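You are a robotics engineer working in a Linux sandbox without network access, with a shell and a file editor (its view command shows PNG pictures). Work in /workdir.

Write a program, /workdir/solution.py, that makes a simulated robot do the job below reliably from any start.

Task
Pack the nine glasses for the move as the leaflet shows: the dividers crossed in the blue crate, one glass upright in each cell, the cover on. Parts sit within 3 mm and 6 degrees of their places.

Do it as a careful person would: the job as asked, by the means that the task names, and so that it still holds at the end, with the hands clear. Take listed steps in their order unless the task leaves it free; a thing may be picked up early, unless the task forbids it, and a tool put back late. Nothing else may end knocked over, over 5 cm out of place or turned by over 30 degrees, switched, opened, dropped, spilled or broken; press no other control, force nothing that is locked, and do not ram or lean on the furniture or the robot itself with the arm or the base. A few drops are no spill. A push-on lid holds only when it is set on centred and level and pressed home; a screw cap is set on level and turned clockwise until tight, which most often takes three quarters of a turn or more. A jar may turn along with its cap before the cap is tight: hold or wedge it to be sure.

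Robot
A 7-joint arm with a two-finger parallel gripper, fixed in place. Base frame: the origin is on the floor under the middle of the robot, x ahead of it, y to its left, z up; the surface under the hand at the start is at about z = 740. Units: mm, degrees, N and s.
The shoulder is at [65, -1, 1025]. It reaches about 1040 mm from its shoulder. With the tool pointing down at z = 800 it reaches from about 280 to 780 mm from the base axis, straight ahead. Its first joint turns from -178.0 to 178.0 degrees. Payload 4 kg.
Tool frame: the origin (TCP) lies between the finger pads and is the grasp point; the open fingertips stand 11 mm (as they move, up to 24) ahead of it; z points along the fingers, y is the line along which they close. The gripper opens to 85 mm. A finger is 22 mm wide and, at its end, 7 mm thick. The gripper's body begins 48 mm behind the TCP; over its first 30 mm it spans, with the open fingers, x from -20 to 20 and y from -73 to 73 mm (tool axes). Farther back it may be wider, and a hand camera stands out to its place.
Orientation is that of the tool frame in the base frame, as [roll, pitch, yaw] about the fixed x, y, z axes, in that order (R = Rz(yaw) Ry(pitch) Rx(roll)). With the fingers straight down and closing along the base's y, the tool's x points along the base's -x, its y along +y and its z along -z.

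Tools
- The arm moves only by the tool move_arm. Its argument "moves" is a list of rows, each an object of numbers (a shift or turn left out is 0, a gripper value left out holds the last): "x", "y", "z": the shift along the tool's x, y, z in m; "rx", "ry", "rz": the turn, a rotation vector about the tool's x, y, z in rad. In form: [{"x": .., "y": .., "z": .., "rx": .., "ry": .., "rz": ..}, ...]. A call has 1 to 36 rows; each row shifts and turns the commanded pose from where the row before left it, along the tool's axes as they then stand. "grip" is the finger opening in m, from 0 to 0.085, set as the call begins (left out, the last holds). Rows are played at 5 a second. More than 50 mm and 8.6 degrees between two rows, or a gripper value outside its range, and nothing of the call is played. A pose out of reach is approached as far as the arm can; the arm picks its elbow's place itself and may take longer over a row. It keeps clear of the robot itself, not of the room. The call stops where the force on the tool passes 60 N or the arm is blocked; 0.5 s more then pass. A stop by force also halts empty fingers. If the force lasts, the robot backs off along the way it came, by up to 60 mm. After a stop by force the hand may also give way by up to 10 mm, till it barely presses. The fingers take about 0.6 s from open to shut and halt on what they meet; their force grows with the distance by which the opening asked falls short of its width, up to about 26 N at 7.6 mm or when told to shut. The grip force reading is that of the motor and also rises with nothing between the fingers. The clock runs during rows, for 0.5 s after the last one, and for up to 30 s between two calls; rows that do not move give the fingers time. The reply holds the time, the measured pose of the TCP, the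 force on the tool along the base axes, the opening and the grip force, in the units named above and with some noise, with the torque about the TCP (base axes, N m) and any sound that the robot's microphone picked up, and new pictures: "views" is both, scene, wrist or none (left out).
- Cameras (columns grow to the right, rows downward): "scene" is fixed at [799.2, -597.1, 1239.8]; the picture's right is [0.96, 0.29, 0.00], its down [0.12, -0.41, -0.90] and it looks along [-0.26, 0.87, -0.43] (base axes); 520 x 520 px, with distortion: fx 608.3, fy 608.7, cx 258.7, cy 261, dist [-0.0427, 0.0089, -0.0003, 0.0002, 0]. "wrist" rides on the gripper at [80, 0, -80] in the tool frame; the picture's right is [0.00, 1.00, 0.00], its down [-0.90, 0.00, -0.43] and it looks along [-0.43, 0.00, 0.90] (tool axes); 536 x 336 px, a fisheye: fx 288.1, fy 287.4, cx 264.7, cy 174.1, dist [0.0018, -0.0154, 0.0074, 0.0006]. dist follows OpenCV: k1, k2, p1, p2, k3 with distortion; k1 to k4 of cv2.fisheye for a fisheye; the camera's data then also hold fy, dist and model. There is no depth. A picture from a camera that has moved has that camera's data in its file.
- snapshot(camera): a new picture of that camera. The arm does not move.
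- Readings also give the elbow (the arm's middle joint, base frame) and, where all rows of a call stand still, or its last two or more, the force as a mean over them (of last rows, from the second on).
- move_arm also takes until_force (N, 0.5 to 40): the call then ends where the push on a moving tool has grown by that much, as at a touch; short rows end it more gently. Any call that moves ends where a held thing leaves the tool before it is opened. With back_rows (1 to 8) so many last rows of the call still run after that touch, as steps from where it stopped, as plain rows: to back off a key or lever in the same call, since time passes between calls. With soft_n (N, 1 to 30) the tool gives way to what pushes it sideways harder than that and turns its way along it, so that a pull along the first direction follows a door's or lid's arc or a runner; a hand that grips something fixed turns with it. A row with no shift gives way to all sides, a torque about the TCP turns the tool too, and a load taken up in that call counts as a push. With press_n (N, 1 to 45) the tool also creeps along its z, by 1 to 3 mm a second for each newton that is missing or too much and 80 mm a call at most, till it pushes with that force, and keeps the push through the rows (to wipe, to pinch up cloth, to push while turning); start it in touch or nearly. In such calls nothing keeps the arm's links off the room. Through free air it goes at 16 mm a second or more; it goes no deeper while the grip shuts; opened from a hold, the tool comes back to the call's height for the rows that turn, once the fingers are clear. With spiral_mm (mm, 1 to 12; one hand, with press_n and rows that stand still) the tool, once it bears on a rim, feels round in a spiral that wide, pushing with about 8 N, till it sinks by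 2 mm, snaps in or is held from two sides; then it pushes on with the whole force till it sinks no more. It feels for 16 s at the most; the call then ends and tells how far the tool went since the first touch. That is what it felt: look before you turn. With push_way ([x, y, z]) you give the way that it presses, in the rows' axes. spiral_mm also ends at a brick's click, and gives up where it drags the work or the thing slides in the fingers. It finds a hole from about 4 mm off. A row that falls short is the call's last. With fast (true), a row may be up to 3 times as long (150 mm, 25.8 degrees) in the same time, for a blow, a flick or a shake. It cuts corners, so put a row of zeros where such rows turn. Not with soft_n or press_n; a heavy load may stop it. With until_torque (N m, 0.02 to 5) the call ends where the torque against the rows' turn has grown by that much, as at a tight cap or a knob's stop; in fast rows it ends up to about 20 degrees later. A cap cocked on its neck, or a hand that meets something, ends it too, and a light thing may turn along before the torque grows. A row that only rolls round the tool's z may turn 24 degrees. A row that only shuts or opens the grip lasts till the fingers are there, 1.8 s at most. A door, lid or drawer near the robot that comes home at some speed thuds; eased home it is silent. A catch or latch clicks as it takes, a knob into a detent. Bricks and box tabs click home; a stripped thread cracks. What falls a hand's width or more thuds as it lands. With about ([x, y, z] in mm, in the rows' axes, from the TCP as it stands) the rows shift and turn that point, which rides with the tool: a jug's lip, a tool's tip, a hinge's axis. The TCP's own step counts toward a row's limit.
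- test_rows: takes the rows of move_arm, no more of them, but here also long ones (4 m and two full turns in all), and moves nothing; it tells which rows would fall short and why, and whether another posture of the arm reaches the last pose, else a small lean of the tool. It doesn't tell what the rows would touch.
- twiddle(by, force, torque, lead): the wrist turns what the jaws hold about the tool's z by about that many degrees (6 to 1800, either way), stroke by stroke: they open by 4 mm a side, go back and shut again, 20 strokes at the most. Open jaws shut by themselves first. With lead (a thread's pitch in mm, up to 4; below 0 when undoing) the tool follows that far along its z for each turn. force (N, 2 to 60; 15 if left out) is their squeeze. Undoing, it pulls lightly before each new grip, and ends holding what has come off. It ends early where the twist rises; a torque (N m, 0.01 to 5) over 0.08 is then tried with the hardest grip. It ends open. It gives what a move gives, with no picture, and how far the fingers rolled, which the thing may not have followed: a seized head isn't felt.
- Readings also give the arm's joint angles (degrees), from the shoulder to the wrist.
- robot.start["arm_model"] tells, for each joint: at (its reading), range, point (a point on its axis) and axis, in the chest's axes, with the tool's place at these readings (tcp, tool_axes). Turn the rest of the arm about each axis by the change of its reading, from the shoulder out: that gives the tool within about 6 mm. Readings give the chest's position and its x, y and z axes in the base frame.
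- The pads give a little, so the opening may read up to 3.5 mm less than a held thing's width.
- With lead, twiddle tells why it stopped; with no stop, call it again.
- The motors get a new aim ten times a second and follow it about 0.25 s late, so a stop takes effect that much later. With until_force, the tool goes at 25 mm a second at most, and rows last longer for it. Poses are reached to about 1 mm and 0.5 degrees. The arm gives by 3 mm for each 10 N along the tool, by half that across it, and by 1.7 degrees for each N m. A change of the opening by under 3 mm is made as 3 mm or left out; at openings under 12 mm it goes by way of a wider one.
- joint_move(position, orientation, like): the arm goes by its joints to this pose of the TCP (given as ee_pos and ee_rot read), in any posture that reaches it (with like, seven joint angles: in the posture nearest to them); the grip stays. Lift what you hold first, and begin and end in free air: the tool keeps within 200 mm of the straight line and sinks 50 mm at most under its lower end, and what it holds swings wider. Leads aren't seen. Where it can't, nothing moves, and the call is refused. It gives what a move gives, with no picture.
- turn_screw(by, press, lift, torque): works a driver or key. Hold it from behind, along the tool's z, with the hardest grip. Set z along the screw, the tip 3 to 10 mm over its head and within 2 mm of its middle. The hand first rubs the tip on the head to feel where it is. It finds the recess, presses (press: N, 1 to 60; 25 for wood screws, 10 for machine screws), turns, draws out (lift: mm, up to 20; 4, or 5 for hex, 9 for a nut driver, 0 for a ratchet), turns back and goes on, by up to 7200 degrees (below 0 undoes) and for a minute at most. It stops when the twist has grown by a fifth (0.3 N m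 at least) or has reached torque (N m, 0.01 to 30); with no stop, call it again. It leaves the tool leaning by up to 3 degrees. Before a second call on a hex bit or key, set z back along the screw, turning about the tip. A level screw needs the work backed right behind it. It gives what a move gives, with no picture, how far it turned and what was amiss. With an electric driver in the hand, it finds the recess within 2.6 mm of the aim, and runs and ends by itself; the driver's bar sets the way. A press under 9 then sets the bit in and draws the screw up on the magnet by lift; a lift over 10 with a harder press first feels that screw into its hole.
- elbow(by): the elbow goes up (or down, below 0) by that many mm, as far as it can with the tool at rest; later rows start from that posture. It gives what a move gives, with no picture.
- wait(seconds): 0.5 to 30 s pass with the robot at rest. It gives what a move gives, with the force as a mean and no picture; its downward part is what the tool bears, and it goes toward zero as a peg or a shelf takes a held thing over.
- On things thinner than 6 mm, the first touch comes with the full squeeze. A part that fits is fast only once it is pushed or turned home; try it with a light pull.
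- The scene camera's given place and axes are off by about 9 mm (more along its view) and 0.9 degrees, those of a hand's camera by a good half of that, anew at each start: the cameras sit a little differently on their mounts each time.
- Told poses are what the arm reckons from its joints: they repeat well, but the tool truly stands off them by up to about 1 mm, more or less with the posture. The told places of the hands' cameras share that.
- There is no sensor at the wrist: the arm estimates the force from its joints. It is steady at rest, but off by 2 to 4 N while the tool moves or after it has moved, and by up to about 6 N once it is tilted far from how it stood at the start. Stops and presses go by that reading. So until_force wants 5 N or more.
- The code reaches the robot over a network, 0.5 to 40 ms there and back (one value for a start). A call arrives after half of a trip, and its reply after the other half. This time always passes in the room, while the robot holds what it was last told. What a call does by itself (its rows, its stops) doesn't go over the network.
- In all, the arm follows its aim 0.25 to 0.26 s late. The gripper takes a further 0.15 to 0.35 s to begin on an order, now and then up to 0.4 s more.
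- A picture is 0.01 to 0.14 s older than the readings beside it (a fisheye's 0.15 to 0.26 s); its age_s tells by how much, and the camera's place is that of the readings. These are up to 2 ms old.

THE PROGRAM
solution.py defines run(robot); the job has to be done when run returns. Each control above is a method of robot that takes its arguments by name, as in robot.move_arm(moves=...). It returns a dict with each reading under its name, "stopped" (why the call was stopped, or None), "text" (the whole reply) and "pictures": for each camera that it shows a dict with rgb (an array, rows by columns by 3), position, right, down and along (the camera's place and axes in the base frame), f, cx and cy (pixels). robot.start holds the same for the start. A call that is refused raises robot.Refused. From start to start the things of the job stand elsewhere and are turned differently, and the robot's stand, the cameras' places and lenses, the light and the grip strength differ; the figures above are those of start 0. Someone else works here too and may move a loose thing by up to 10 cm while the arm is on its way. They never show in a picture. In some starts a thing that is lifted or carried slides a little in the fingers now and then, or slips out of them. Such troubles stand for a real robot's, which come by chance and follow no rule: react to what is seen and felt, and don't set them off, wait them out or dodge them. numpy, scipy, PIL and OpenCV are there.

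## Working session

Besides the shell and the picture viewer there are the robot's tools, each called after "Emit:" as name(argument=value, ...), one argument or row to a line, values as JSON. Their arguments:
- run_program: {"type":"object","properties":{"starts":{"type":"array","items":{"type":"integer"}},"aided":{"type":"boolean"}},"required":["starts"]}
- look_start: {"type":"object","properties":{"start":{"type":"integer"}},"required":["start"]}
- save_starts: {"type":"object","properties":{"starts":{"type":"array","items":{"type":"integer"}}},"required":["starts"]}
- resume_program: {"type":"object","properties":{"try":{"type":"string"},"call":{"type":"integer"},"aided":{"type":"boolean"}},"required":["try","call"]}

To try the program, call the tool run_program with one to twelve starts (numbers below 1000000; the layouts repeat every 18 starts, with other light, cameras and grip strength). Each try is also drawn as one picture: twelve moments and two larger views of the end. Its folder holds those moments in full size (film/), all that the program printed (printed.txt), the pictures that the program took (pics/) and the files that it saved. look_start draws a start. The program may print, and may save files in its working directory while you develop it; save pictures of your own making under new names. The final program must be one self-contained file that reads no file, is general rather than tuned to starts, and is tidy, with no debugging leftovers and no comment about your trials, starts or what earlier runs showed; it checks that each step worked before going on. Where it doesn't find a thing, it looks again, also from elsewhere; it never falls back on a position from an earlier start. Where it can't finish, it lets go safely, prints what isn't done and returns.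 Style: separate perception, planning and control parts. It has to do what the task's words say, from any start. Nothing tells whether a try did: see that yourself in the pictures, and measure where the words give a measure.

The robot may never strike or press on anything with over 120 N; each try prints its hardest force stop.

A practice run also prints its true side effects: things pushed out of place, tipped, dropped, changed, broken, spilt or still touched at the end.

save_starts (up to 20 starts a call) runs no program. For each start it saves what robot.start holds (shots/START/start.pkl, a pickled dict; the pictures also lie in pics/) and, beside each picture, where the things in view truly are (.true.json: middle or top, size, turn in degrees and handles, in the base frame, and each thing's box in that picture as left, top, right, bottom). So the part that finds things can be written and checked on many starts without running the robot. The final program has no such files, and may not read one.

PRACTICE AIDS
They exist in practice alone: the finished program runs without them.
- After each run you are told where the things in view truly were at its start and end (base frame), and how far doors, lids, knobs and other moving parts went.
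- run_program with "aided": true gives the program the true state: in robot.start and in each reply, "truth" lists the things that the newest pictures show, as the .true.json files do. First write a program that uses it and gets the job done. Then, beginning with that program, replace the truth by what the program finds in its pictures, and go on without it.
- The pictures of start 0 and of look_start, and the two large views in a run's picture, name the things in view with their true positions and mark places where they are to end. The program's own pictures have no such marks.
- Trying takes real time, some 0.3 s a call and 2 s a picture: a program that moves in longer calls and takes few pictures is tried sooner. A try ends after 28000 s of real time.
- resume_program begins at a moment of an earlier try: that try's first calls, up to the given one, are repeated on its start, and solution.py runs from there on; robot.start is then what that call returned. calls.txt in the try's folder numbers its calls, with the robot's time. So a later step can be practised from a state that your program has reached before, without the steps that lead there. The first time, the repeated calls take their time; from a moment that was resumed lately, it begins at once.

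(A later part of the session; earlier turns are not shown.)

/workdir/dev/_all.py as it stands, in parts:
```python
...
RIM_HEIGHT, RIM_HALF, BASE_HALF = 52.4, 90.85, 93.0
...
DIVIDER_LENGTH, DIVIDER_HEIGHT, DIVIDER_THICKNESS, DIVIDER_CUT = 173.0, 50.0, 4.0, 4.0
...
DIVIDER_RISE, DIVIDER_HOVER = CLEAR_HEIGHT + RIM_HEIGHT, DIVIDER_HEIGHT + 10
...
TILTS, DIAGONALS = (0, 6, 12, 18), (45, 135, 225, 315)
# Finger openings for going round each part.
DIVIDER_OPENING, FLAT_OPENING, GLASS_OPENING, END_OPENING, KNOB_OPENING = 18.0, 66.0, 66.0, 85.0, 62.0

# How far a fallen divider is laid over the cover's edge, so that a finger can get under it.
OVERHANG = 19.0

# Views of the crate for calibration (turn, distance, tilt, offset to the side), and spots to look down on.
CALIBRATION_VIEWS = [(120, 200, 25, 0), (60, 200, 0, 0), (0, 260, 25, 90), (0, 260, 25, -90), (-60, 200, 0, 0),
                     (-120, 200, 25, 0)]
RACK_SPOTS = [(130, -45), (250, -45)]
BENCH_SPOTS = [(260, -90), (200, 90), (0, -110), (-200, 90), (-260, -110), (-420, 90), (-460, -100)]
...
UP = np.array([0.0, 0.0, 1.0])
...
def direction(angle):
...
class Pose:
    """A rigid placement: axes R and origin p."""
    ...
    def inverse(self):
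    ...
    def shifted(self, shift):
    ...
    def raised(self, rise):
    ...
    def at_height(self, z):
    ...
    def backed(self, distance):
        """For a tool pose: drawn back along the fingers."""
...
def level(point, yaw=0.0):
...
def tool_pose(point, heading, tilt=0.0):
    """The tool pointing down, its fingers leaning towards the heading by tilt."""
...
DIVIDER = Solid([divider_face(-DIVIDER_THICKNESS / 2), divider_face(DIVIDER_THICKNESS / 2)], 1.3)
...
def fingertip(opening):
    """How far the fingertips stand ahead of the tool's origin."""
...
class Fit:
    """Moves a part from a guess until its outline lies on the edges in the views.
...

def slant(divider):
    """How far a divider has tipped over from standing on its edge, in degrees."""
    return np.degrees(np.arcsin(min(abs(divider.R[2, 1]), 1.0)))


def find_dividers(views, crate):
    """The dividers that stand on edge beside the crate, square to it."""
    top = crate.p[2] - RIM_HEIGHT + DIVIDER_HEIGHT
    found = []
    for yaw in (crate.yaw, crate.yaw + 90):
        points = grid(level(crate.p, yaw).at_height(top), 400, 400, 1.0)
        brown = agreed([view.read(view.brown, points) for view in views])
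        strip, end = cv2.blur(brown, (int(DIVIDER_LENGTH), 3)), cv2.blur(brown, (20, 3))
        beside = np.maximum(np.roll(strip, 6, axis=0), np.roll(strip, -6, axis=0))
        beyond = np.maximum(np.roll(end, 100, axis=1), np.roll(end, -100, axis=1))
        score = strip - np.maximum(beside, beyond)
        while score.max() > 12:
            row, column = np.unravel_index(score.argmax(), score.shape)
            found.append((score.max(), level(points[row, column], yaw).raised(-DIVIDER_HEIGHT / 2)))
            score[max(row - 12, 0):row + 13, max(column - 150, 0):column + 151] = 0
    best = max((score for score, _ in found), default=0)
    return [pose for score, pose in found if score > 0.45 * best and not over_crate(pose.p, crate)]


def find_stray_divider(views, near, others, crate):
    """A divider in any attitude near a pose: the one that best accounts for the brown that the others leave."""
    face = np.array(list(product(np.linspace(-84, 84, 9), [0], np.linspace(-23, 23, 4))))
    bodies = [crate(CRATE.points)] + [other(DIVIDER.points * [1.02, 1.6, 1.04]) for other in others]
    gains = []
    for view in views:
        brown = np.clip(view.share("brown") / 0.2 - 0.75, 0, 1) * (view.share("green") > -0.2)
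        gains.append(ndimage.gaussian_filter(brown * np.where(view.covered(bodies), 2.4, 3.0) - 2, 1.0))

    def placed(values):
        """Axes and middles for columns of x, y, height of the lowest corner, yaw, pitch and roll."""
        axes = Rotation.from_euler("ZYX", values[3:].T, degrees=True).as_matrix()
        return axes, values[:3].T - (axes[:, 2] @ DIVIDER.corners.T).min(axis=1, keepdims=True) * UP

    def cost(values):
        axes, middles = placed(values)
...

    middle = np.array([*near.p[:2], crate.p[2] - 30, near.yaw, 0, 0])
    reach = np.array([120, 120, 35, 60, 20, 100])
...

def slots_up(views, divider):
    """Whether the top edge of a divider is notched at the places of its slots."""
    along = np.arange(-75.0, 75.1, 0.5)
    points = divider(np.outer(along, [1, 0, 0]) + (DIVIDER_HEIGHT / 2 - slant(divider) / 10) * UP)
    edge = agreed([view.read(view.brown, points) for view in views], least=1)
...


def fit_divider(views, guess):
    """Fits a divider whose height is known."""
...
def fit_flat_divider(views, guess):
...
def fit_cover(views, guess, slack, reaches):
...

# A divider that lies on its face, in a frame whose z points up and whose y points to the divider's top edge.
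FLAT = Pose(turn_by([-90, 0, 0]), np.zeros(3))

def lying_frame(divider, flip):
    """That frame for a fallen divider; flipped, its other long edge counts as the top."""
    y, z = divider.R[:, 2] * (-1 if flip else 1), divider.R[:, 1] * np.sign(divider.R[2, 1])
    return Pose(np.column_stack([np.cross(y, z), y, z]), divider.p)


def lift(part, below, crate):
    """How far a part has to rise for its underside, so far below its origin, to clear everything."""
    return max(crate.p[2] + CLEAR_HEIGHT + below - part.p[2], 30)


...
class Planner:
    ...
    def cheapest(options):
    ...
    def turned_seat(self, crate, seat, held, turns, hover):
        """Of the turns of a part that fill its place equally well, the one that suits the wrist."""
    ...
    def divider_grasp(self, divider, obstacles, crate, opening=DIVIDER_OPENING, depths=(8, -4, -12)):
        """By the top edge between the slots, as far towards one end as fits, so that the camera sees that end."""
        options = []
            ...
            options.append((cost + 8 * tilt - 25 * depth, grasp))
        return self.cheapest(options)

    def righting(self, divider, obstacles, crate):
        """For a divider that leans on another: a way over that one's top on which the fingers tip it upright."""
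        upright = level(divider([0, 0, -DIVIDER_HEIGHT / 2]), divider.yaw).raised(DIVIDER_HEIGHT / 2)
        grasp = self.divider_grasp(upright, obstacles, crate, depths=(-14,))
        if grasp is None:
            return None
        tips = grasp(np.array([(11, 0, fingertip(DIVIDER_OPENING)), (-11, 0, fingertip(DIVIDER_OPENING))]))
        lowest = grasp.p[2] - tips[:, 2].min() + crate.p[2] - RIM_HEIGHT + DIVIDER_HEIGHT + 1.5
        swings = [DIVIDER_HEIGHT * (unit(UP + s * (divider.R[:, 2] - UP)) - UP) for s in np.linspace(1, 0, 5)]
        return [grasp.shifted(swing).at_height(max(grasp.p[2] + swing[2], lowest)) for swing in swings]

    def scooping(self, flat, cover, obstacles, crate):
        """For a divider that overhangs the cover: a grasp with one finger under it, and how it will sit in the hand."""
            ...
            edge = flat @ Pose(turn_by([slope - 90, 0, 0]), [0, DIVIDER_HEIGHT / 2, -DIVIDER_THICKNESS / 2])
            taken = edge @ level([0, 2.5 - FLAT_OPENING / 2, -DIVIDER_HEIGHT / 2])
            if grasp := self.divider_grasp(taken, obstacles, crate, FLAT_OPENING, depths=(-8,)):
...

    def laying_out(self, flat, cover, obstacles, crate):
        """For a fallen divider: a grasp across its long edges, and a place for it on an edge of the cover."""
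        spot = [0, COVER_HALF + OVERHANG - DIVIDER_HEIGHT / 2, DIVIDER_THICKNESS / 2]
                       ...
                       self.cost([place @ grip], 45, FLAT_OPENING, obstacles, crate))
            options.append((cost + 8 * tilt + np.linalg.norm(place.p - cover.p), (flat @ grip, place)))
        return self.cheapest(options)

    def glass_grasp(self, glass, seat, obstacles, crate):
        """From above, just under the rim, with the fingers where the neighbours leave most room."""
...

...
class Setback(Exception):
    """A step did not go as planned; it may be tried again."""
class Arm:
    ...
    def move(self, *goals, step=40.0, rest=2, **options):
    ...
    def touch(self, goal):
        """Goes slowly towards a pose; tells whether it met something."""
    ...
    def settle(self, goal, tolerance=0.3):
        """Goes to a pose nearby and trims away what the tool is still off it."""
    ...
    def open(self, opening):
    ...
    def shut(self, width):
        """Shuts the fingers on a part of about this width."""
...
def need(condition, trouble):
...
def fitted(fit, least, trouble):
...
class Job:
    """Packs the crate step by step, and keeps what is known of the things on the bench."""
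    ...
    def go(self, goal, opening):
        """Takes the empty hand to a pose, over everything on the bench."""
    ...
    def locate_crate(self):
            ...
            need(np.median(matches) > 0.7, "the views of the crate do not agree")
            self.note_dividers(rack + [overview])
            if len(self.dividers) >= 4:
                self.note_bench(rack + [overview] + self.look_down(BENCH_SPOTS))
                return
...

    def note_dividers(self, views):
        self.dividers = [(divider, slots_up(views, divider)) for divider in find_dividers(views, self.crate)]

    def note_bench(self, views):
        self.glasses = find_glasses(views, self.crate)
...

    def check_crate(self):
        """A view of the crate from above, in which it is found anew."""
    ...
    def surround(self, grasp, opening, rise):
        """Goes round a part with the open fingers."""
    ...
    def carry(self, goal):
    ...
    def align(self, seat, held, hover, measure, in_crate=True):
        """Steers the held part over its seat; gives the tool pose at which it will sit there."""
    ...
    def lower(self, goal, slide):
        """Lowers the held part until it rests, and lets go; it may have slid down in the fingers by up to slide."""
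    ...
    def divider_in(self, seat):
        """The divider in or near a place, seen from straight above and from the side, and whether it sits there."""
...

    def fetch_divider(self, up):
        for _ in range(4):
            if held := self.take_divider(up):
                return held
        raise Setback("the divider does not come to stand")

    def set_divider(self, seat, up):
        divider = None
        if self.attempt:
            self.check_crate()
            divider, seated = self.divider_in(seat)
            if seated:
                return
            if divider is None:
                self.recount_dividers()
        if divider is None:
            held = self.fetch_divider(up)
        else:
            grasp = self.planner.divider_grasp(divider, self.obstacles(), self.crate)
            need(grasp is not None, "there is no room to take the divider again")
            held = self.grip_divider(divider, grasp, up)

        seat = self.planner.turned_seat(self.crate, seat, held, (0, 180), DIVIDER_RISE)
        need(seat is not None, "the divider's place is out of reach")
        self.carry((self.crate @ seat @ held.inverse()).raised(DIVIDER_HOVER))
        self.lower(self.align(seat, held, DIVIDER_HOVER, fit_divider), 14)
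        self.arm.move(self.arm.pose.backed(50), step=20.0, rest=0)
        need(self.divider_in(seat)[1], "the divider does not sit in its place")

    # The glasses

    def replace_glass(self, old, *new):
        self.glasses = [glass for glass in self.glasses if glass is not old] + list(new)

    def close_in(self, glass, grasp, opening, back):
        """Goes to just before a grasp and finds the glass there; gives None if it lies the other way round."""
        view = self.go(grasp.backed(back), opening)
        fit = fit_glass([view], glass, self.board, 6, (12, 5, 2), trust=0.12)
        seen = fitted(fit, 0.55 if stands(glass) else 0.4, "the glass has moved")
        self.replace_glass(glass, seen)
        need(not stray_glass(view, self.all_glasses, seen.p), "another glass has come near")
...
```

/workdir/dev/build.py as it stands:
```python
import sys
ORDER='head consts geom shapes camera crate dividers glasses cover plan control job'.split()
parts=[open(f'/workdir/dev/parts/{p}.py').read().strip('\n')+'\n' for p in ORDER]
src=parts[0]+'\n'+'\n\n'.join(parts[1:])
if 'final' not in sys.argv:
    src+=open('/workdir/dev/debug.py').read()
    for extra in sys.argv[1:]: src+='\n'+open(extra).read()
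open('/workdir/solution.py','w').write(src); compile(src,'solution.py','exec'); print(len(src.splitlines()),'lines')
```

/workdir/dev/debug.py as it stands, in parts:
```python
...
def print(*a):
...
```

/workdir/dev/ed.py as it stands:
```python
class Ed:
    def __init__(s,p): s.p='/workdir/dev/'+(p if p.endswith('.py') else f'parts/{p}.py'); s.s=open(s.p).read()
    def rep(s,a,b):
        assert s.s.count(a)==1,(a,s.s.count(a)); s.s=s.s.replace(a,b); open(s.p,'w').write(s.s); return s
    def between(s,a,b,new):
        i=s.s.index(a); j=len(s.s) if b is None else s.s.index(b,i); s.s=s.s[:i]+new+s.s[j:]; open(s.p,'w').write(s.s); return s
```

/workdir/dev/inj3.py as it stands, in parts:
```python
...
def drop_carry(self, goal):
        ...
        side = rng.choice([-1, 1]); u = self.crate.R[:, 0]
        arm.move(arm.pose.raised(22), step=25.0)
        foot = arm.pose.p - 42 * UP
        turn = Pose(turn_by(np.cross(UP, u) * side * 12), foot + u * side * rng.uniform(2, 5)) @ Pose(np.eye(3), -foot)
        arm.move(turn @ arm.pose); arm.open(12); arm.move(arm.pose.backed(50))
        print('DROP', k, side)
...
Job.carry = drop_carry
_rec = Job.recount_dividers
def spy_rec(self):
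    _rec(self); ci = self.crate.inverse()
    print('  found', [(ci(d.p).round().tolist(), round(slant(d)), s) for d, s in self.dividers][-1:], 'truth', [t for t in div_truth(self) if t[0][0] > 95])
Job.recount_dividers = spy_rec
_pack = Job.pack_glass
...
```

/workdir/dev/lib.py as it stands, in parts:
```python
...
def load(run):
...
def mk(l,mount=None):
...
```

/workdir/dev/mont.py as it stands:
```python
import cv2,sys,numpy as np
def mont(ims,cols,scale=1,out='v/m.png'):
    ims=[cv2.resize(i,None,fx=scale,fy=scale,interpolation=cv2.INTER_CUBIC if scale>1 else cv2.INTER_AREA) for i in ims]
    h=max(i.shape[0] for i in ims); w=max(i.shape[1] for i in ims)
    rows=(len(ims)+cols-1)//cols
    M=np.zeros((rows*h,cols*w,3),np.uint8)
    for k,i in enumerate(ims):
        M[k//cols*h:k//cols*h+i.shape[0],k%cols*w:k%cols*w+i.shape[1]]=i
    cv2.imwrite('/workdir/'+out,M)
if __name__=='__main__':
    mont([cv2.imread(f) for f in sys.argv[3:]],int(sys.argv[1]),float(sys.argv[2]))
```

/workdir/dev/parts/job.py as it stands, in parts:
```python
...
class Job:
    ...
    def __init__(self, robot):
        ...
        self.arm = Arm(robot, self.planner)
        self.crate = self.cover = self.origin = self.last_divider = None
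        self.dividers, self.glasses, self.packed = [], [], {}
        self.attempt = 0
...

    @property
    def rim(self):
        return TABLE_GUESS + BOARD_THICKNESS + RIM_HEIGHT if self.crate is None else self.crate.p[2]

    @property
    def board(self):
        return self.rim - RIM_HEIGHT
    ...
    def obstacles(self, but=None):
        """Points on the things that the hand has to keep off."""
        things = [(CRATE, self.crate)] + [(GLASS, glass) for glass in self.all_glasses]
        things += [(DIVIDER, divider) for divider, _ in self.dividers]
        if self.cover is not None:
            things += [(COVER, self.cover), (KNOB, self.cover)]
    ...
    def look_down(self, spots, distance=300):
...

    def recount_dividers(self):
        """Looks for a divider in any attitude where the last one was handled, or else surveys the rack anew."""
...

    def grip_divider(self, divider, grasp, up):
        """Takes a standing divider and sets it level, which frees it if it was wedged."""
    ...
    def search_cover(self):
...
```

Emit:
resume_program(
  try="013_start41",
  call=153,
  aided=true,
)

```text
start 41: the program crashed; ended at 225 s after 0 calls; force stops 0; side effects: none; picture: runs/014_start41/film.png
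truly, at the start (base frame, mm): card divider middle [504.0, 210.0, 777.0], turned 45.0 degrees; card divider middle [526.0, 188.0, 777.0], turned 45.0 degrees; card divider middle [548.0, 166.0, 777.0], turned 45.0 degrees; card divider middle [570.0, 144.0, 777.0], turned 45.0 degrees; juice glass middle [62.0, 464.0, 791.0], turned 146.0 degrees; juice glass middle [122.0, 548.0, 791.0], turned -128.0 degrees; juice glass middle [204.0, 586.0, 791.0], turned -45.0 degrees; juice glass middle [134.0, 382.0, 791.0], turned -55.0 degrees; juice glass middle [195.0, 448.0, 791.0], turned -81.0 degrees; juice glass middle [263.0, 526.0, 791.0], turned -45.0 degrees; juice glass middle [215.0, 262.0, 791.0], turned 92.0 degrees; juice glass middle [281.0, 199.0, 791.0], turned -134.0 degrees; juice glass middle [322.0, 467.0, 791.0], turned -45.0 degrees; crate cover middle [684.0, 36.0, 794.0], turned 73.0 degrees; glass crate middle [403.0, 311.0, 779.0], turned -45.0 degrees; black work board middle [428.0, 286.0, 754.0], turned -45.0 degrees
truly, at the end (base frame, mm): card divider middle [424.0, 332.0, 782.0], turned -45.0 degrees; card divider middle [382.0, 291.0, 782.0], turned -45.0 degrees; card divider middle [563.0, 152.0, 790.0], turned 45.0 degrees; card divider middle [571.0, 143.0, 777.0], turned 45.0 degrees; juice glass middle [62.0, 464.0, 791.0], turned 146.0 degrees; juice glass middle [122.0, 548.0, 791.0], turned -128.0 degrees; juice glass middle [204.0, 586.0, 791.0], turned -45.0 degrees; juice glass middle [134.0, 382.0, 791.0], turned -55.0 degrees; juice glass middle [195.0, 448.0, 791.0], turned -81.0 degrees; juice glass middle [263.0, 526.0, 791.0], turned -45.0 degrees; juice glass middle [215.0, 262.0, 791.0], turned 92.0 degrees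; juice glass middle [281.0, 199.0, 791.0], turned -134.0 degrees; juice glass middle [322.0, 467.0, 791.0], turned -45.0 degrees; crate cover middle [684.0, 36.0, 794.0], turned 73.0 degrees; black work board middle [428.0, 286.0, 754.0], turned -45.0 degrees; glass crate middle [403.0, 311.0, 779.0], turned -45.0 degrees
Traceback (most recent call last):
  File "solution.py", line 1542, in run
    arm = Arm(robot, Planner(robot.start)); p0 = arm.pose; u = direction(-45)
  File "solution.py", line 924, in __init__
    self.seat = self.pose.inverse() @ told_pose(robot.start["pictures"]["wrist"])
                                                ~~~~~~~~~~~~~~~~~~~~~~~^^^^^^^^^
KeyError: 'wrist'
```

```bash
cd /workdir/dev; sed -i 's|    arm = Arm(robot, Planner(robot.start)); p0 = arm.pose|    robot.start["pictures"] = robot.snapshot(camera="wrist")["pictures"]; P = Planner.__new__(Planner); P.shoulder = np.array([60., 0, 1025]); arm = Arm(robot, P); p0 = arm.pose|' ../solution.py
```

```text
(no output)
```

Emit:
resume_program(
  try="013_start41",
  call=153,
  aided=true,
)

```text
start 41: the program ran to its end; ended at 256 s after 31 calls; force stops 0; side effects: glass divider is still touched; picture: runs/015_start41/film.png
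truly, at the start (base frame, mm): card divider middle [504.0, 210.0, 777.0], turned 45.0 degrees; card divider middle [526.0, 188.0, 777.0], turned 45.0 degrees; card divider middle [548.0, 166.0, 777.0], turned 45.0 degrees; card divider middle [570.0, 144.0, 777.0], turned 45.0 degrees; juice glass middle [62.0, 464.0, 791.0], turned 146.0 degrees; juice glass middle [122.0, 548.0, 791.0], turned -128.0 degrees; juice glass middle [204.0, 586.0, 791.0], turned -45.0 degrees; juice glass middle [134.0, 382.0, 791.0], turned -55.0 degrees; juice glass middle [195.0, 448.0, 791.0], turned -81.0 degrees; juice glass middle [263.0, 526.0, 791.0], turned -45.0 degrees; juice glass middle [215.0, 262.0, 791.0], turned 92.0 degrees; juice glass middle [281.0, 199.0, 791.0], turned -134.0 degrees; juice glass middle [322.0, 467.0, 791.0], turned -45.0 degrees; crate cover middle [684.0, 36.0, 794.0], turned 73.0 degrees; glass crate middle [403.0, 311.0, 779.0], turned -45.0 degrees; black work board middle [428.0, 286.0, 754.0], turned -45.0 degrees
truly, at the end (base frame, mm): card divider middle [424.0, 332.0, 782.0], turned -45.0 degrees; card divider middle [382.0, 291.0, 782.0], turned -45.0 degrees; card divider middle [554.0, 160.0, 793.0], turned 45.0 degrees; card divider middle [569.0, 145.0, 777.0], turned 45.0 degrees; juice glass middle [62.0, 464.0, 791.0], turned 146.0 degrees; juice glass middle [122.0, 548.0, 791.0], turned -128.0 degrees; juice glass middle [204.0, 586.0, 791.0], turned -45.0 degrees; juice glass middle [134.0, 382.0, 791.0], turned -55.0 degrees; juice glass middle [195.0, 448.0, 791.0], turned -81.0 degrees; juice glass middle [263.0, 526.0, 791.0], turned -45.0 degrees; juice glass middle [215.0, 262.0, 791.0], turned 92.0 degrees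; juice glass middle [281.0, 199.0, 791.0], turned -134.0 degrees; juice glass middle [322.0, 467.0, 791.0], turned -45.0 degrees; crate cover middle [684.0, 36.0, 794.0], turned 73.0 degrees; black work board middle [428.0, 286.0, 754.0], turned -45.0 degrees; glass crate middle [403.0, 311.0, 779.0], turned -45.0 degrees
1 [580.2, 151.6, 827.7] [1.1, 0.1, 0.9] [(225.6, 790.0, 145), (237.6, 777.0, 176)]
2 [579.6, 153.7, 828.9] [0.5, -0.2, 0.5] [(225.6, 790.0, 145), (237.6, 777.0, 176)]
3 [577.3, 155.6, 828.5] [0.1, -1.9, 0.5] [(225.6, 790.0, 145), (237.6, 777.0, 176)]
4 [576.1, 156.1, 829.6] [0.2, -1.3, 0.3] [(225.6, 790.0, 146), (236.9, 777.0, 176)]
5 [574.3, 158.0, 830.6] [0.2, -1.9, 0.3] [(223.4, 790.0, 148), (235.5, 777.0, 180)]
6 [573.6, 159.1, 831.8] [0.5, -1.7, -0.7] [(223.4, 791.0, 150), (234.8, 777.0, 180)]
7 [571.3, 160.5, 833.0] [0.5, -0.7, 1.3] [(222.0, 791.0, 153), (234.8, 777.0, 180)]
8 [570.2, 162.8, 832.9] [-0.2, -1.0, 2.2] [(220.6, 792.0, 156), (234.8, 777.0, 180)]
9 [569.3, 163.0, 834.2] [1.1, -0.6, 2.5] [(219.9, 792.0, 158), (234.8, 777.0, 180)]
10 [567.7, 165.0, 834.2] [0.7, 0.1, 1.5] [(219.2, 792.0, 160), (234.8, 777.0, 180)]
11 [566.2, 166.4, 834.9] [0.5, 0.0, 1.1] [(217.8, 792.0, 163), (234.8, 777.0, 180)]
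12 [563.7, 168.1, 834.9] [0.0, -0.5, 1.8] [(216.4, 793.0, 166), (234.8, 777.0, 180)]
13 [563.3, 169.2, 835.8] [0.9, -0.3, 0.7] [(215.7, 793.0, 167), (234.8, 777.0, 180)]
14 [562.2, 170.0, 834.9] [1.1, 0.6, 1.8] [(215.0, 793.0, 169), (234.8, 777.0, 180)]
15 [560.7, 171.8, 835.4] [0.7, 1.2, 0.6] [(213.5, 793.0, 172), (234.8, 777.0, 180)]
```

```bash
cd /workdir/dev
python - <<'E'
from ed import Ed
e=Ed('dividers')
e.between("def find_stray_divider","    gains = []",'''def find_stray_divider(views, near, others, board):
    """A divider in any attitude near a point: the one that best accounts for the brown that the others leave."""
    face = np.array(list(product(np.linspace(-84, 84, 9), [0], np.linspace(-23, 23, 4))))
    bodies = [other(DIVIDER.points * [1.02, 1.6, 1.04]) for other in others]
''')
e.between("    middle = np.array([*near.p","def slots_up",'''    bounds = [(x - 100, x + 100) for x in near[:2]] + [(board - 12, board + 58), (-90, 90), (-25, 25), (-100, 100)]
    best = differential_evolution(cost, bounds, strategy="rand1bin", maxiter=250, popsize=100, tol=0, polish=False,
                                  mutation=(0.3, 0.7), recombination=0.9, updating="deferred", vectorized=True)
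    axes, middles = placed(best.x[:, None])
    fit = Fit(views, [(DIVIDER, "brown")], Pose(axes[0], middles[0]), (3, 3, 3, 5, 3, 3), (6, 3, 2))
    known = any(np.linalg.norm(fit.pose.p - other.p) < 6 for other in others)
    return fit.pose.raised(SHADED_EDGE) if fit.match > 0.5 and not known else None


''')
Ed('consts').rep('''OVERHANG = 19.0
''','''OVERHANG = 19.0

# A divider's lower edges lie in shade, which makes it look lower than it is by this much.
SHADED_EDGE = 1.4
''').rep("18.0, 66.0, 66.0, 85.0, 62.0","18.0, 58.0, 66.0, 66.0, 85.0, 62.0").rep("DIVIDER_OPENING, FLAT_OPENING,","DIVIDER_OPENING, FLAT_OPENING, SCOOP_OPENING,")
e=Ed('plan')
e.rep('''        grasp = self.divider_grasp(upright, obstacles, crate, depths=(-14,))
        if grasp is None:
            return None
        tips = grasp(np.array([(11, 0, fingertip(DIVIDER_OPENING)), (-11, 0, fingertip(DIVIDER_OPENING))]))
        lowest = grasp.p[2] - tips[:, 2].min() + crate.p[2] - RIM_HEIGHT + DIVIDER_HEIGHT + 1.5
''','''        grasp = self.divider_grasp(upright, obstacles, crate, depths=(-14,))
        tops = crate.p[2] - RIM_HEIGHT + DIVIDER_HEIGHT
        if grasp is None or divider([0, 0, DIVIDER_HEIGHT / 2])[2] < tops + 3.5:
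            return None
        tips = grasp([(x, 0, fingertip(DIVIDER_OPENING)) for x in (-11, 11)])
        lowest = tops + 1.5 + grasp.p[2] - tips[:, 2].min()
''')
e.between("            taken = edge @","        return self.cheapest(options)\n\n    def laying_out",'''            taken = edge @ level([0, 2.5 - SCOOP_OPENING / 2, -DIVIDER_HEIGHT / 2])
            if grasp := self.divider_grasp(taken, obstacles, crate, SCOOP_OPENING, depths=(-4.5,)):
                cost = self.cost([grasp, grasp.backed(60)], 20, SCOOP_OPENING, obstacles, crate)
                options.append((cost + 5 * slope, (grasp, grasp.inverse() @ taken @ level([0, 0, -6]))))
''')
e.rep('''    def glass_grasp(''','''    def dragging(self, flat, obstacles, crate):
        """For a fallen divider that lies close to something: a way for the shut fingers that drags it clear."""
        beside = level(flat.p, flat.yaw).inverse()(obstacles)
        beside = beside[np.abs(beside[:, 0]) < 40, 1]
        shift = max(range(-25, 26, 5), key=lambda y: np.abs(beside - y).min(initial=50) - abs(y) / 10)
        options = []
        for turn, tilt in product((0, 90, 180, 270), TILTS):
            press = tool_pose(flat.p, flat.yaw + turn, tilt).backed(fingertip(0))
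            way = [press, press.shifted(shift * direction(flat.yaw + 90))]
            options.append((self.cost(way, 50, 0, obstacles, crate) + 8 * tilt, way))
        return self.cheapest(options) if shift else None

    def glass_grasp(''')
e=Ed('job')
e.rep("self.crate = self.cover = self.origin = self.last_divider = None","self.crate = self.cover = self.origin = self.divider_spot = None")
e.rep("self.dividers, self.glasses, self.packed = [], [], {}","self.dividers, self.seated, self.glasses, self.packed = [], [], [], {}")
e.rep('''        things += [(DIVIDER, divider) for divider, _ in self.dividers]
''','''        things += [(DIVIDER, divider) for divider in self.all_dividers]
''')
e.rep('''    @property
    def all_glasses(self):''','''    @property
    def all_dividers(self):
        return self.seated + [divider for divider, _ in self.dividers]

    @property
    def all_glasses(self):''')
e.between("    def recount_dividers(","    def grip_divider",'''    def search_divider(self):
        """Looks for a divider in any attitude: where the last one was handled, then at the crate and at the rack."""
        for spot in (self.divider_spot, self.crate([40, 0, 0]), self.crate([200, 0, 0])):
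            if spot is not None:
                x, y, _ = self.crate.inverse()(spot)
                views = self.look_down([(x - 110, y - 45), (x, y), (x + 110, y - 45)], 260)
                if stray := find_stray_divider(views, spot, self.all_dividers, self.board):
                    self.dividers.append((stray, slots_up(views, stray)))
                    return

    def choose_divider(self, divider):
        self.dividers = [item for item in self.dividers if item[0] is not divider]
        self.divider_spot = divider.p

    def advance_divider(self, up):
        """Brings a fallen divider a step on, or else takes a standing one; gives how it sits in the hand, if it does."""
        order = sorted(self.dividers, key=lambda item: (slant(item[0]) < 8, np.linalg.norm(item[0].p - self.crate.p)))
        for divider, slots in order:
            if slant(divider) >= 8:
                self.search_cover()
            for plan, action in self.ways_to_take(divider, slots == up):
                if plan:
                    self.choose_divider(divider)
                    return action(*plan)
        raise Setback("no divider that can be taken is in sight")

    def ways_to_take(self, divider, right_way_up):
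        """Plans for a divider, the most direct first, each with the action that carries it out."""
        planner, around = self.planner, (self.obstacles(but=divider), self.crate)
        flat = lying_frame(divider, flip=not right_way_up)
        if slant(divider) < 8:
            yield right_way_up and [planner.divider_grasp(divider, *around)], partial(self.grip_divider, divider)
            return
        if slant(divider) < 60:
            yield planner.righting(divider, *around), self.right_divider
        else:
            yield planner.scooping(flat, self.cover, *around), partial(self.scoop_divider, flat @ FLAT)
            yield planner.laying_out(flat, self.cover, *around), partial(self.lay_out_divider, flat @ FLAT)
        yield planner.dragging(flat, *around), self.drag_divider

''')
E
sed -n '/def grip_divider/,/# The glasses/p' parts/job.py | head -5
```

```text
    def grip_divider(self, divider, grasp, up):
        """Takes a standing divider and sets it level, which frees it if it was wedged."""
        view = self.go(grasp.backed(90), DIVIDER_OPENING)
        seen = fitted(fit_divider([view], divider), 0.6, "the divider has moved")
        need(slots_up([view], seen) == up, "the divider's slots point the wrong way")
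```

```bash
cd /workdir/dev; python - <<'E'
from ed import Ed
e=Ed('job')
e.between("    def choose_divider(","    # The glasses",'''    def fetch_divider(self, up):
        """Takes a divider with its slots up or down; gives how it sits in the hand."""
        for _ in range(5):
            if held := self.advance_divider(up):
                return held
            self.search_divider()
        raise Setback("the divider does not come to stand")

    def advance_divider(self, up):
        """Brings a fallen divider a step on, or else takes a standing one; gives None if none is held yet."""
        order = sorted(self.dividers, key=lambda item: (on_edge(item[0]), np.linalg.norm(item[0].p - self.crate.p)))
        if order and not on_edge(order[0][0]):
            self.search_cover()
        for divider, slots in order:
            around = self.obstacles(but=divider), self.crate
            flat = lying_frame(divider, flip=slots != up)
            if on_edge(divider):
                if slots == up and (grasp := self.planner.divider_grasp(divider, *around)):
                    return self.grip_divider(divider, grasp, up)
            elif way := self.planner.righting(divider, *around):
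                return self.right_divider(divider, way)
            elif plan := self.planner.scooping(flat, self.cover, *around):
                return self.scoop_divider(divider, *plan)
            elif plan := self.planner.laying_out(flat, self.cover, *around):
                return self.lay_out_divider(divider, *plan)
            elif way := self.planner.dragging(flat, *around):
                return self.drag_divider(divider, way)
        raise Setback("no divider that can be taken is in sight")

    def approach_divider(self, divider, grasp, opening, back):
        """Goes to just before a divider, whose place is not known from then on; gives a view of it."""
        self.dividers = [item for item in self.dividers if item[0] is not divider]
        self.divider_spot = divider.p
        return self.go(grasp.backed(back), opening)

    def grip_divider(self, divider, grasp, up):
        """Takes a standing divider and sets it level, which frees it if it was wedged."""
        view = self.approach_divider(divider, grasp, DIVIDER_OPENING, 90)
        seen = fitted(fit_divider([view], divider), 0.6, "the divider has moved")
        need(slots_up([view], seen) == up, "the divider's slots point the wrong way")
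        self.surround(seen @ divider.inverse() @ grasp, DIVIDER_OPENING, DIVIDER_RISE)
        self.arm.shut(DIVIDER_THICKNESS)
        held = self.arm.pose.inverse() @ seen
        levelled = level(seen.p, seen.yaw).raised(DIVIDER_LENGTH / 2 * abs(seen.R[2, 0]))
        self.arm.move(levelled @ held.inverse(), step=10.0)
        return held

    def right_divider(self, divider, way):
        """Tips a leaning divider upright and leaves it standing."""
        self.approach_divider(divider, way[0], DIVIDER_OPENING, 50)
        self.surround(way[0], DIVIDER_OPENING, 0)
        self.arm.move(*way[1:], step=2.0)
        self.arm.open(0.0)
        self.arm.open(DIVIDER_OPENING)
        self.arm.move(self.arm.pose.backed(50), step=20.0)

    def drag_divider(self, divider, way):
        """Presses the shut fingers on a fallen divider and drags it along."""
        self.approach_divider(divider, way[0], 0.0, 40)
        need(self.arm.touch(way[0].backed(-8)), "the divider has moved")
        self.arm.move(self.arm.pose.shifted(way[1].p - way[0].p), step=2.0, press_n=5)
        self.arm.move(self.arm.pose.backed(50), step=20.0)

    def surround_flat(self, divider, grasp, opening, rise):
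        view = self.approach_divider(divider, grasp, opening, 60)
        seen = fitted(fit_flat_divider([view], divider), 0.4, "the divider has moved")
        self.surround(seen @ divider.inverse() @ grasp, opening, rise)

    def lay_out_divider(self, divider, grasp, goal):
        """Takes a fallen divider across its long edges and lays it on the cover, with its top edge overhanging."""
        self.surround_flat(divider, grasp, FLAT_OPENING, lift(divider, 5, self.crate))
        self.arm.shut(DIVIDER_HEIGHT)
        self.carry(goal.raised(45))
        fit = fit_cover([self.arm.view()], self.cover, (4, 4, 0, 0, 0, 3), (12, 5, 2))
        goal = fitted(fit, 0.22, "the cover has moved") @ self.cover.inverse() @ goal
        self.divider_spot = goal.p
        self.arm.settle(goal.raised(15))
        self.lower(goal, 10)
        self.arm.move(self.arm.pose.backed(50), step=20.0)

    def scoop_divider(self, divider, grasp, held):
        """Lifts the overhanging edge of a divider on one finger until the other meets it."""
        self.surround_flat(divider, grasp, SCOOP_OPENING, 70)
        self.arm.move(self.arm.pose.raised(8), step=3.0)
        self.arm.shut(DIVIDER_THICKNESS)
        return held

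    def set_divider(self, seat, up):
        if self.attempt:
            self.check_crate()
            divider, seated = self.divider_in(seat)
            if seated:
                self.seated.append(divider)
                return
            if divider is None:
                self.search_divider()
            else:
                self.dividers.append((divider, up))
        held = self.fetch_divider(up)

        seat = self.planner.turned_seat(self.crate, seat, held, (0, 180), DIVIDER_RISE)
        need(seat is not None, "the divider's place is out of reach")
        self.carry((self.crate @ seat @ held.inverse()).raised(DIVIDER_HOVER))
        self.lower(self.align(seat, held, DIVIDER_HOVER, fit_divider), 14)
        self.arm.move(self.arm.pose.backed(50), step=20.0, rest=0)
        divider, seated = self.divider_in(seat)
        need(seated, "the divider does not sit in its place")
        self.seated.append(divider)

''')
e.rep('''            self.note_dividers(rack + [overview])
''','''            rack.append(overview)
            self.dividers = [(divider, slots_up(rack, divider)) for divider in find_dividers(rack, self.crate)]
''').rep("self.note_bench(rack + [overview] + self.look_down(BENCH_SPOTS))","self.note_bench(rack + self.look_down(BENCH_SPOTS))")
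e.between("    def note_dividers(","    def note_bench","")
e=Ed('dividers')
e.between("def slant(","def find_dividers",'''def on_edge(divider):
    return abs(divider.R[2, 1]) < 0.14


''')
e.rep("(DIVIDER_HEIGHT / 2 - slant(divider) / 10) * UP","(DIVIDER_HEIGHT / 2 - 8 * abs(divider.R[2, 1])) * UP")
e=Ed('plan')
e.between("# A divider that lies on its face, in a frame","def lift(part",'''
def lying_frame(divider, flip):
    """For a fallen divider: z out of its upper face, y towards its top edge or, flipped, towards the other."""
    y, z = divider.R[:, 2] * (-1 if flip else 1), divider.R[:, 1] * np.copysign(1, divider.R[2, 1])
    return Pose(np.column_stack([np.cross(y, z), y, z]), divider.p)


''')
e.rep("if grasp is None or divider([0, 0, DIVIDER_HEIGHT / 2])[2] < tops + 3.5:","if grasp is None or divider.R[2, 2] < 0.6 or divider([0, 0, DIVIDER_HEIGHT / 2])[2] < tops + 3.5:")
e.rep("(flat @ grip, place)))","(flat @ grip, place @ grip)))").rep("a grasp across its long edges, and a place for it on an edge of the cover","a grasp across its long edges, and the pose that lays it on an edge of the cover")
e.rep("        return self.cheapest(options)\n\n    def dragging","        return self.cheapest(options) if flat.R[2, 2] > 0.85 else None\n\n    def dragging")
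e=Ed('inj3.py')
e.rep("_rec = Job.recount_dividers","_rec = Job.search_divider").rep("Job.recount_dividers = spy_rec","Job.search_divider = spy_rec").rep("round(slant(d))","round(np.degrees(np.arcsin(abs(d.R[2, 1]))))").rep("if t[0][0] > 95]","if t[0][2] not in range(-28, -20)]")
E
cat > t_fallen.py <<'E'
from lib import *
import time
def ang(pose): return Rotation.from_matrix(pose.R).as_euler('ZYX',degrees=True)
for run in [f'012_start{k}' for k in range(36,46)]+['011_start23']:
    L=load(run); V=[mk(l) for l in (L[-5:-2] if '45' not in run and '23' not in run else L[-3:])]; c=Pose(*L[-1]['crate']); ci=c.inverse()
    T=[t for l in L[-5:] for t in l['truth'] if 'divider' in t['name']]; T=list({tuple(t['centre']):t for t in T}.values())
    st=[level(t['centre'],t['yaw']).at_height(c.p[2]+t['centre'][2]-804.4) for t in T if t['centre'][2] in (777,782)]
    T=[t for t in T if t['centre'][2] not in (777,782)]
    print(run,[(ci(t['centre']).round(1).tolist(), t['yaw'], t['tilt']) for t in T],len(st))
    for rep in range(3):
        t0=time.time(); p=find_stray_divider(V,c([190,0,0]),st,c.p[2]-RIM_HEIGHT)
        if p is None: print('   ',None); continue
        print('    fit',ci(p.p),ang(ci@p),slots_up(V,p),round(time.time()-t0,1),'s')
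E
python t_fallen.py 0
```

```text
012_start36 [([139.4, -0.4, -10.5], 45.0, 0)] 3
    fit [137.52   0.09 -11.46] [90.24 -0.07 -0.12] True 5.4 s
    fit [137.52   0.09 -11.46] [90.24 -0.07 -0.12] True 4.9 s
    fit [137.52   0.09 -11.46] [90.24 -0.07 -0.12] True 4.9 s
012_start37 [([239.9, -0.2, -11.2], 44.0, 180)] 3
    fit [240.9   -0.59 -11.43] [89.5   0.08  0.22] False 6.4 s
    fit [240.9   -0.59 -11.43] [89.5   0.08  0.22] False 6.3 s
    fit [240.9   -0.59 -11.43] [89.5   0.08  0.22] False 5.0 s
012_start38 [([199.0, -1.0, -10.3], 45.0, 180)] 3
    fit [198.39   0.77 -12.19] [89.82  0.17 -0.19] False 5.8 s
    fit [198.39   0.77 -12.19] [89.82  0.17 -0.19] False 5.1 s
    fit [198.39   0.77 -12.19] [89.82  0.17 -0.19] False 7.5 s
012_start39 [([230.3, -0.4, -11.8], 45.0, 180)] 3
    fit [232.05  -1.06 -11.45] [90.15 -0.04 -0.07] False 5.8 s
    fit [232.05  -1.06 -11.45] [90.15 -0.04 -0.07] False 4.6 s
    fit [232.05  -1.06 -11.45] [90.15 -0.04 -0.07] False 4.5 s
012_start40 [([134.7, -0.5, -10.8], 45.0, 0)] 3
    fit [136.11   0.05 -11.5 ] [89.66 -0.04 -0.57] True 4.4 s
    fit [136.11   0.05 -11.5 ] [89.66 -0.04 -0.57] True 4.4 s
    fit [136.11   0.05 -11.5 ] [89.66 -0.04 -0.57] True 4.3 s
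012_start41 [([216.4, -0.3, -33.4], 45.0, 90)] 3
    fit [215.64  -0.39 -34.02] [ 90.04  -0.41 -88.24] False 4.4 s
    fit [215.64  -0.39 -34.02] [90.04 -0.41 91.76] True 4.4 s
    fit [215.64  -0.39 -34.02] [ 90.04  -0.41 -88.24] False 4.6 s
012_start42 [([181.2, 1.0, -33.9], 45.0, 90)] 3
    fit [180.46  -0.09 -34.54] [89.62 -0.3  89.54] True 5.0 s
    fit [180.46  -0.09 -34.54] [ 89.62  -0.3  -90.46] False 4.6 s
    fit [180.46  -0.09 -34.54] [89.62 -0.3  89.54] True 4.4 s
012_start43 [([231.4, -0.1, -10.7], 45.0, 180)] 3
    fit [230.63   0.67 -11.43] [89.95 -0.03  0.13] False 4.4 s
    fit [230.63   0.67 -11.43] [89.95 -0.03  0.13] False 4.8 s
    fit [230.63   0.67 -11.43] [89.95 -0.03  0.13] False 4.5 s
012_start44 [([162.2, 1.1, -14.9], 45.0, 37)] 3
    fit [161.6    0.2  -15.87] [89.98 -0.45 37.52] True 4.4 s
    fit [161.6    0.2  -15.87] [89.98 -0.45 37.52] True 4.5 s
    fit [161.6    0.2  -15.87] [89.98 -0.45 37.52] True 4.7 s
012_start45 [([141.4, 0.6, -18.9], 46.0, 7)] 3
    fit [142.15   0.45 -18.09] [90.68  6.59 -2.54] True 4.5 s
    fit [142.15   0.45 -18.09] [90.68  6.59 -2.54] True 4.3 s
    fit [142.15   0.45 -18.09] [90.68  6.59 -2.54] True 4.5 s
011_start23 [([176.9, 0.8, -34.5], 42.0, 90)] 3
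    fit [176.26   0.36 -34.08] [87.25 -0.24 89.54] True 4.6 s
    fit [176.26   0.36 -34.08] [87.25 -0.24 89.54] True 4.3 s
    fit [176.26   0.36 -34.08] [ 87.25  -0.24 -90.46] False 4.7 s
```

```bash
cd /workdir/dev; python build.py inj3.py; sed -e 's/^        arm.move(arm.pose.raised(22), step=25.0)/        up = arm.pose.raised(self.origin[2]); arm.move(up, step=25.0); f = rng.uniform(0.15, 1); g = goal.at_height(up.p[2])\n        arm.move(tool_pose(up.p + f * (g.p - up.p), up.heading + f * (self.planner.wrist_turn(g) - self.planner.wrist_turn(up) + self.planner.bearing(g.p) - self.planner.bearing(up.p)))); side = round(f, 2)/' -e '/^        foot = /d' -e '/^        turn = Pose/d' -e 's/arm.move(turn @ arm.pose); //' inj3.py > inj4.py; head -16 inj4.py
```

```text
1658 lines
_carry = Job.carry
def div_truth(job): return [(job.crate.inverse()(t['centre']).round().tolist(), t['yaw'], t['tilt']) for t in STATE['truth'] if 'divider' in t['name']]
def drop_carry(self, goal):
    arm = self.arm; rng = STATE.setdefault('rng', np.random.default_rng(int(abs(arm.mount[0]) * 1e6)))
    k = STATE.setdefault('k', rng.integers(1, 5))
    if self.steps[0][0] == f'divider {k}' and 'dropped' not in STATE:
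        STATE['dropped'] = 1
        side = rng.choice([-1, 1]); u = self.crate.R[:, 0]
        up = arm.pose.raised(self.origin[2]); arm.move(up, step=25.0); f = rng.uniform(0.15, 1); g = goal.at_height(up.p[2])
        arm.move(tool_pose(up.p + f * (g.p - up.p), up.heading + f * (self.planner.wrist_turn(g) - self.planner.wrist_turn(up) + self.planner.bearing(g.p) - self.planner.bearing(up.p)))); side = round(f, 2)
        arm.open(12); arm.move(arm.pose.backed(50))
        print('DROP', k, side)
        raise Setback('injected drop')
    _carry(self, goal)
Job.carry = drop_carry
_rec = Job.search_divider
```

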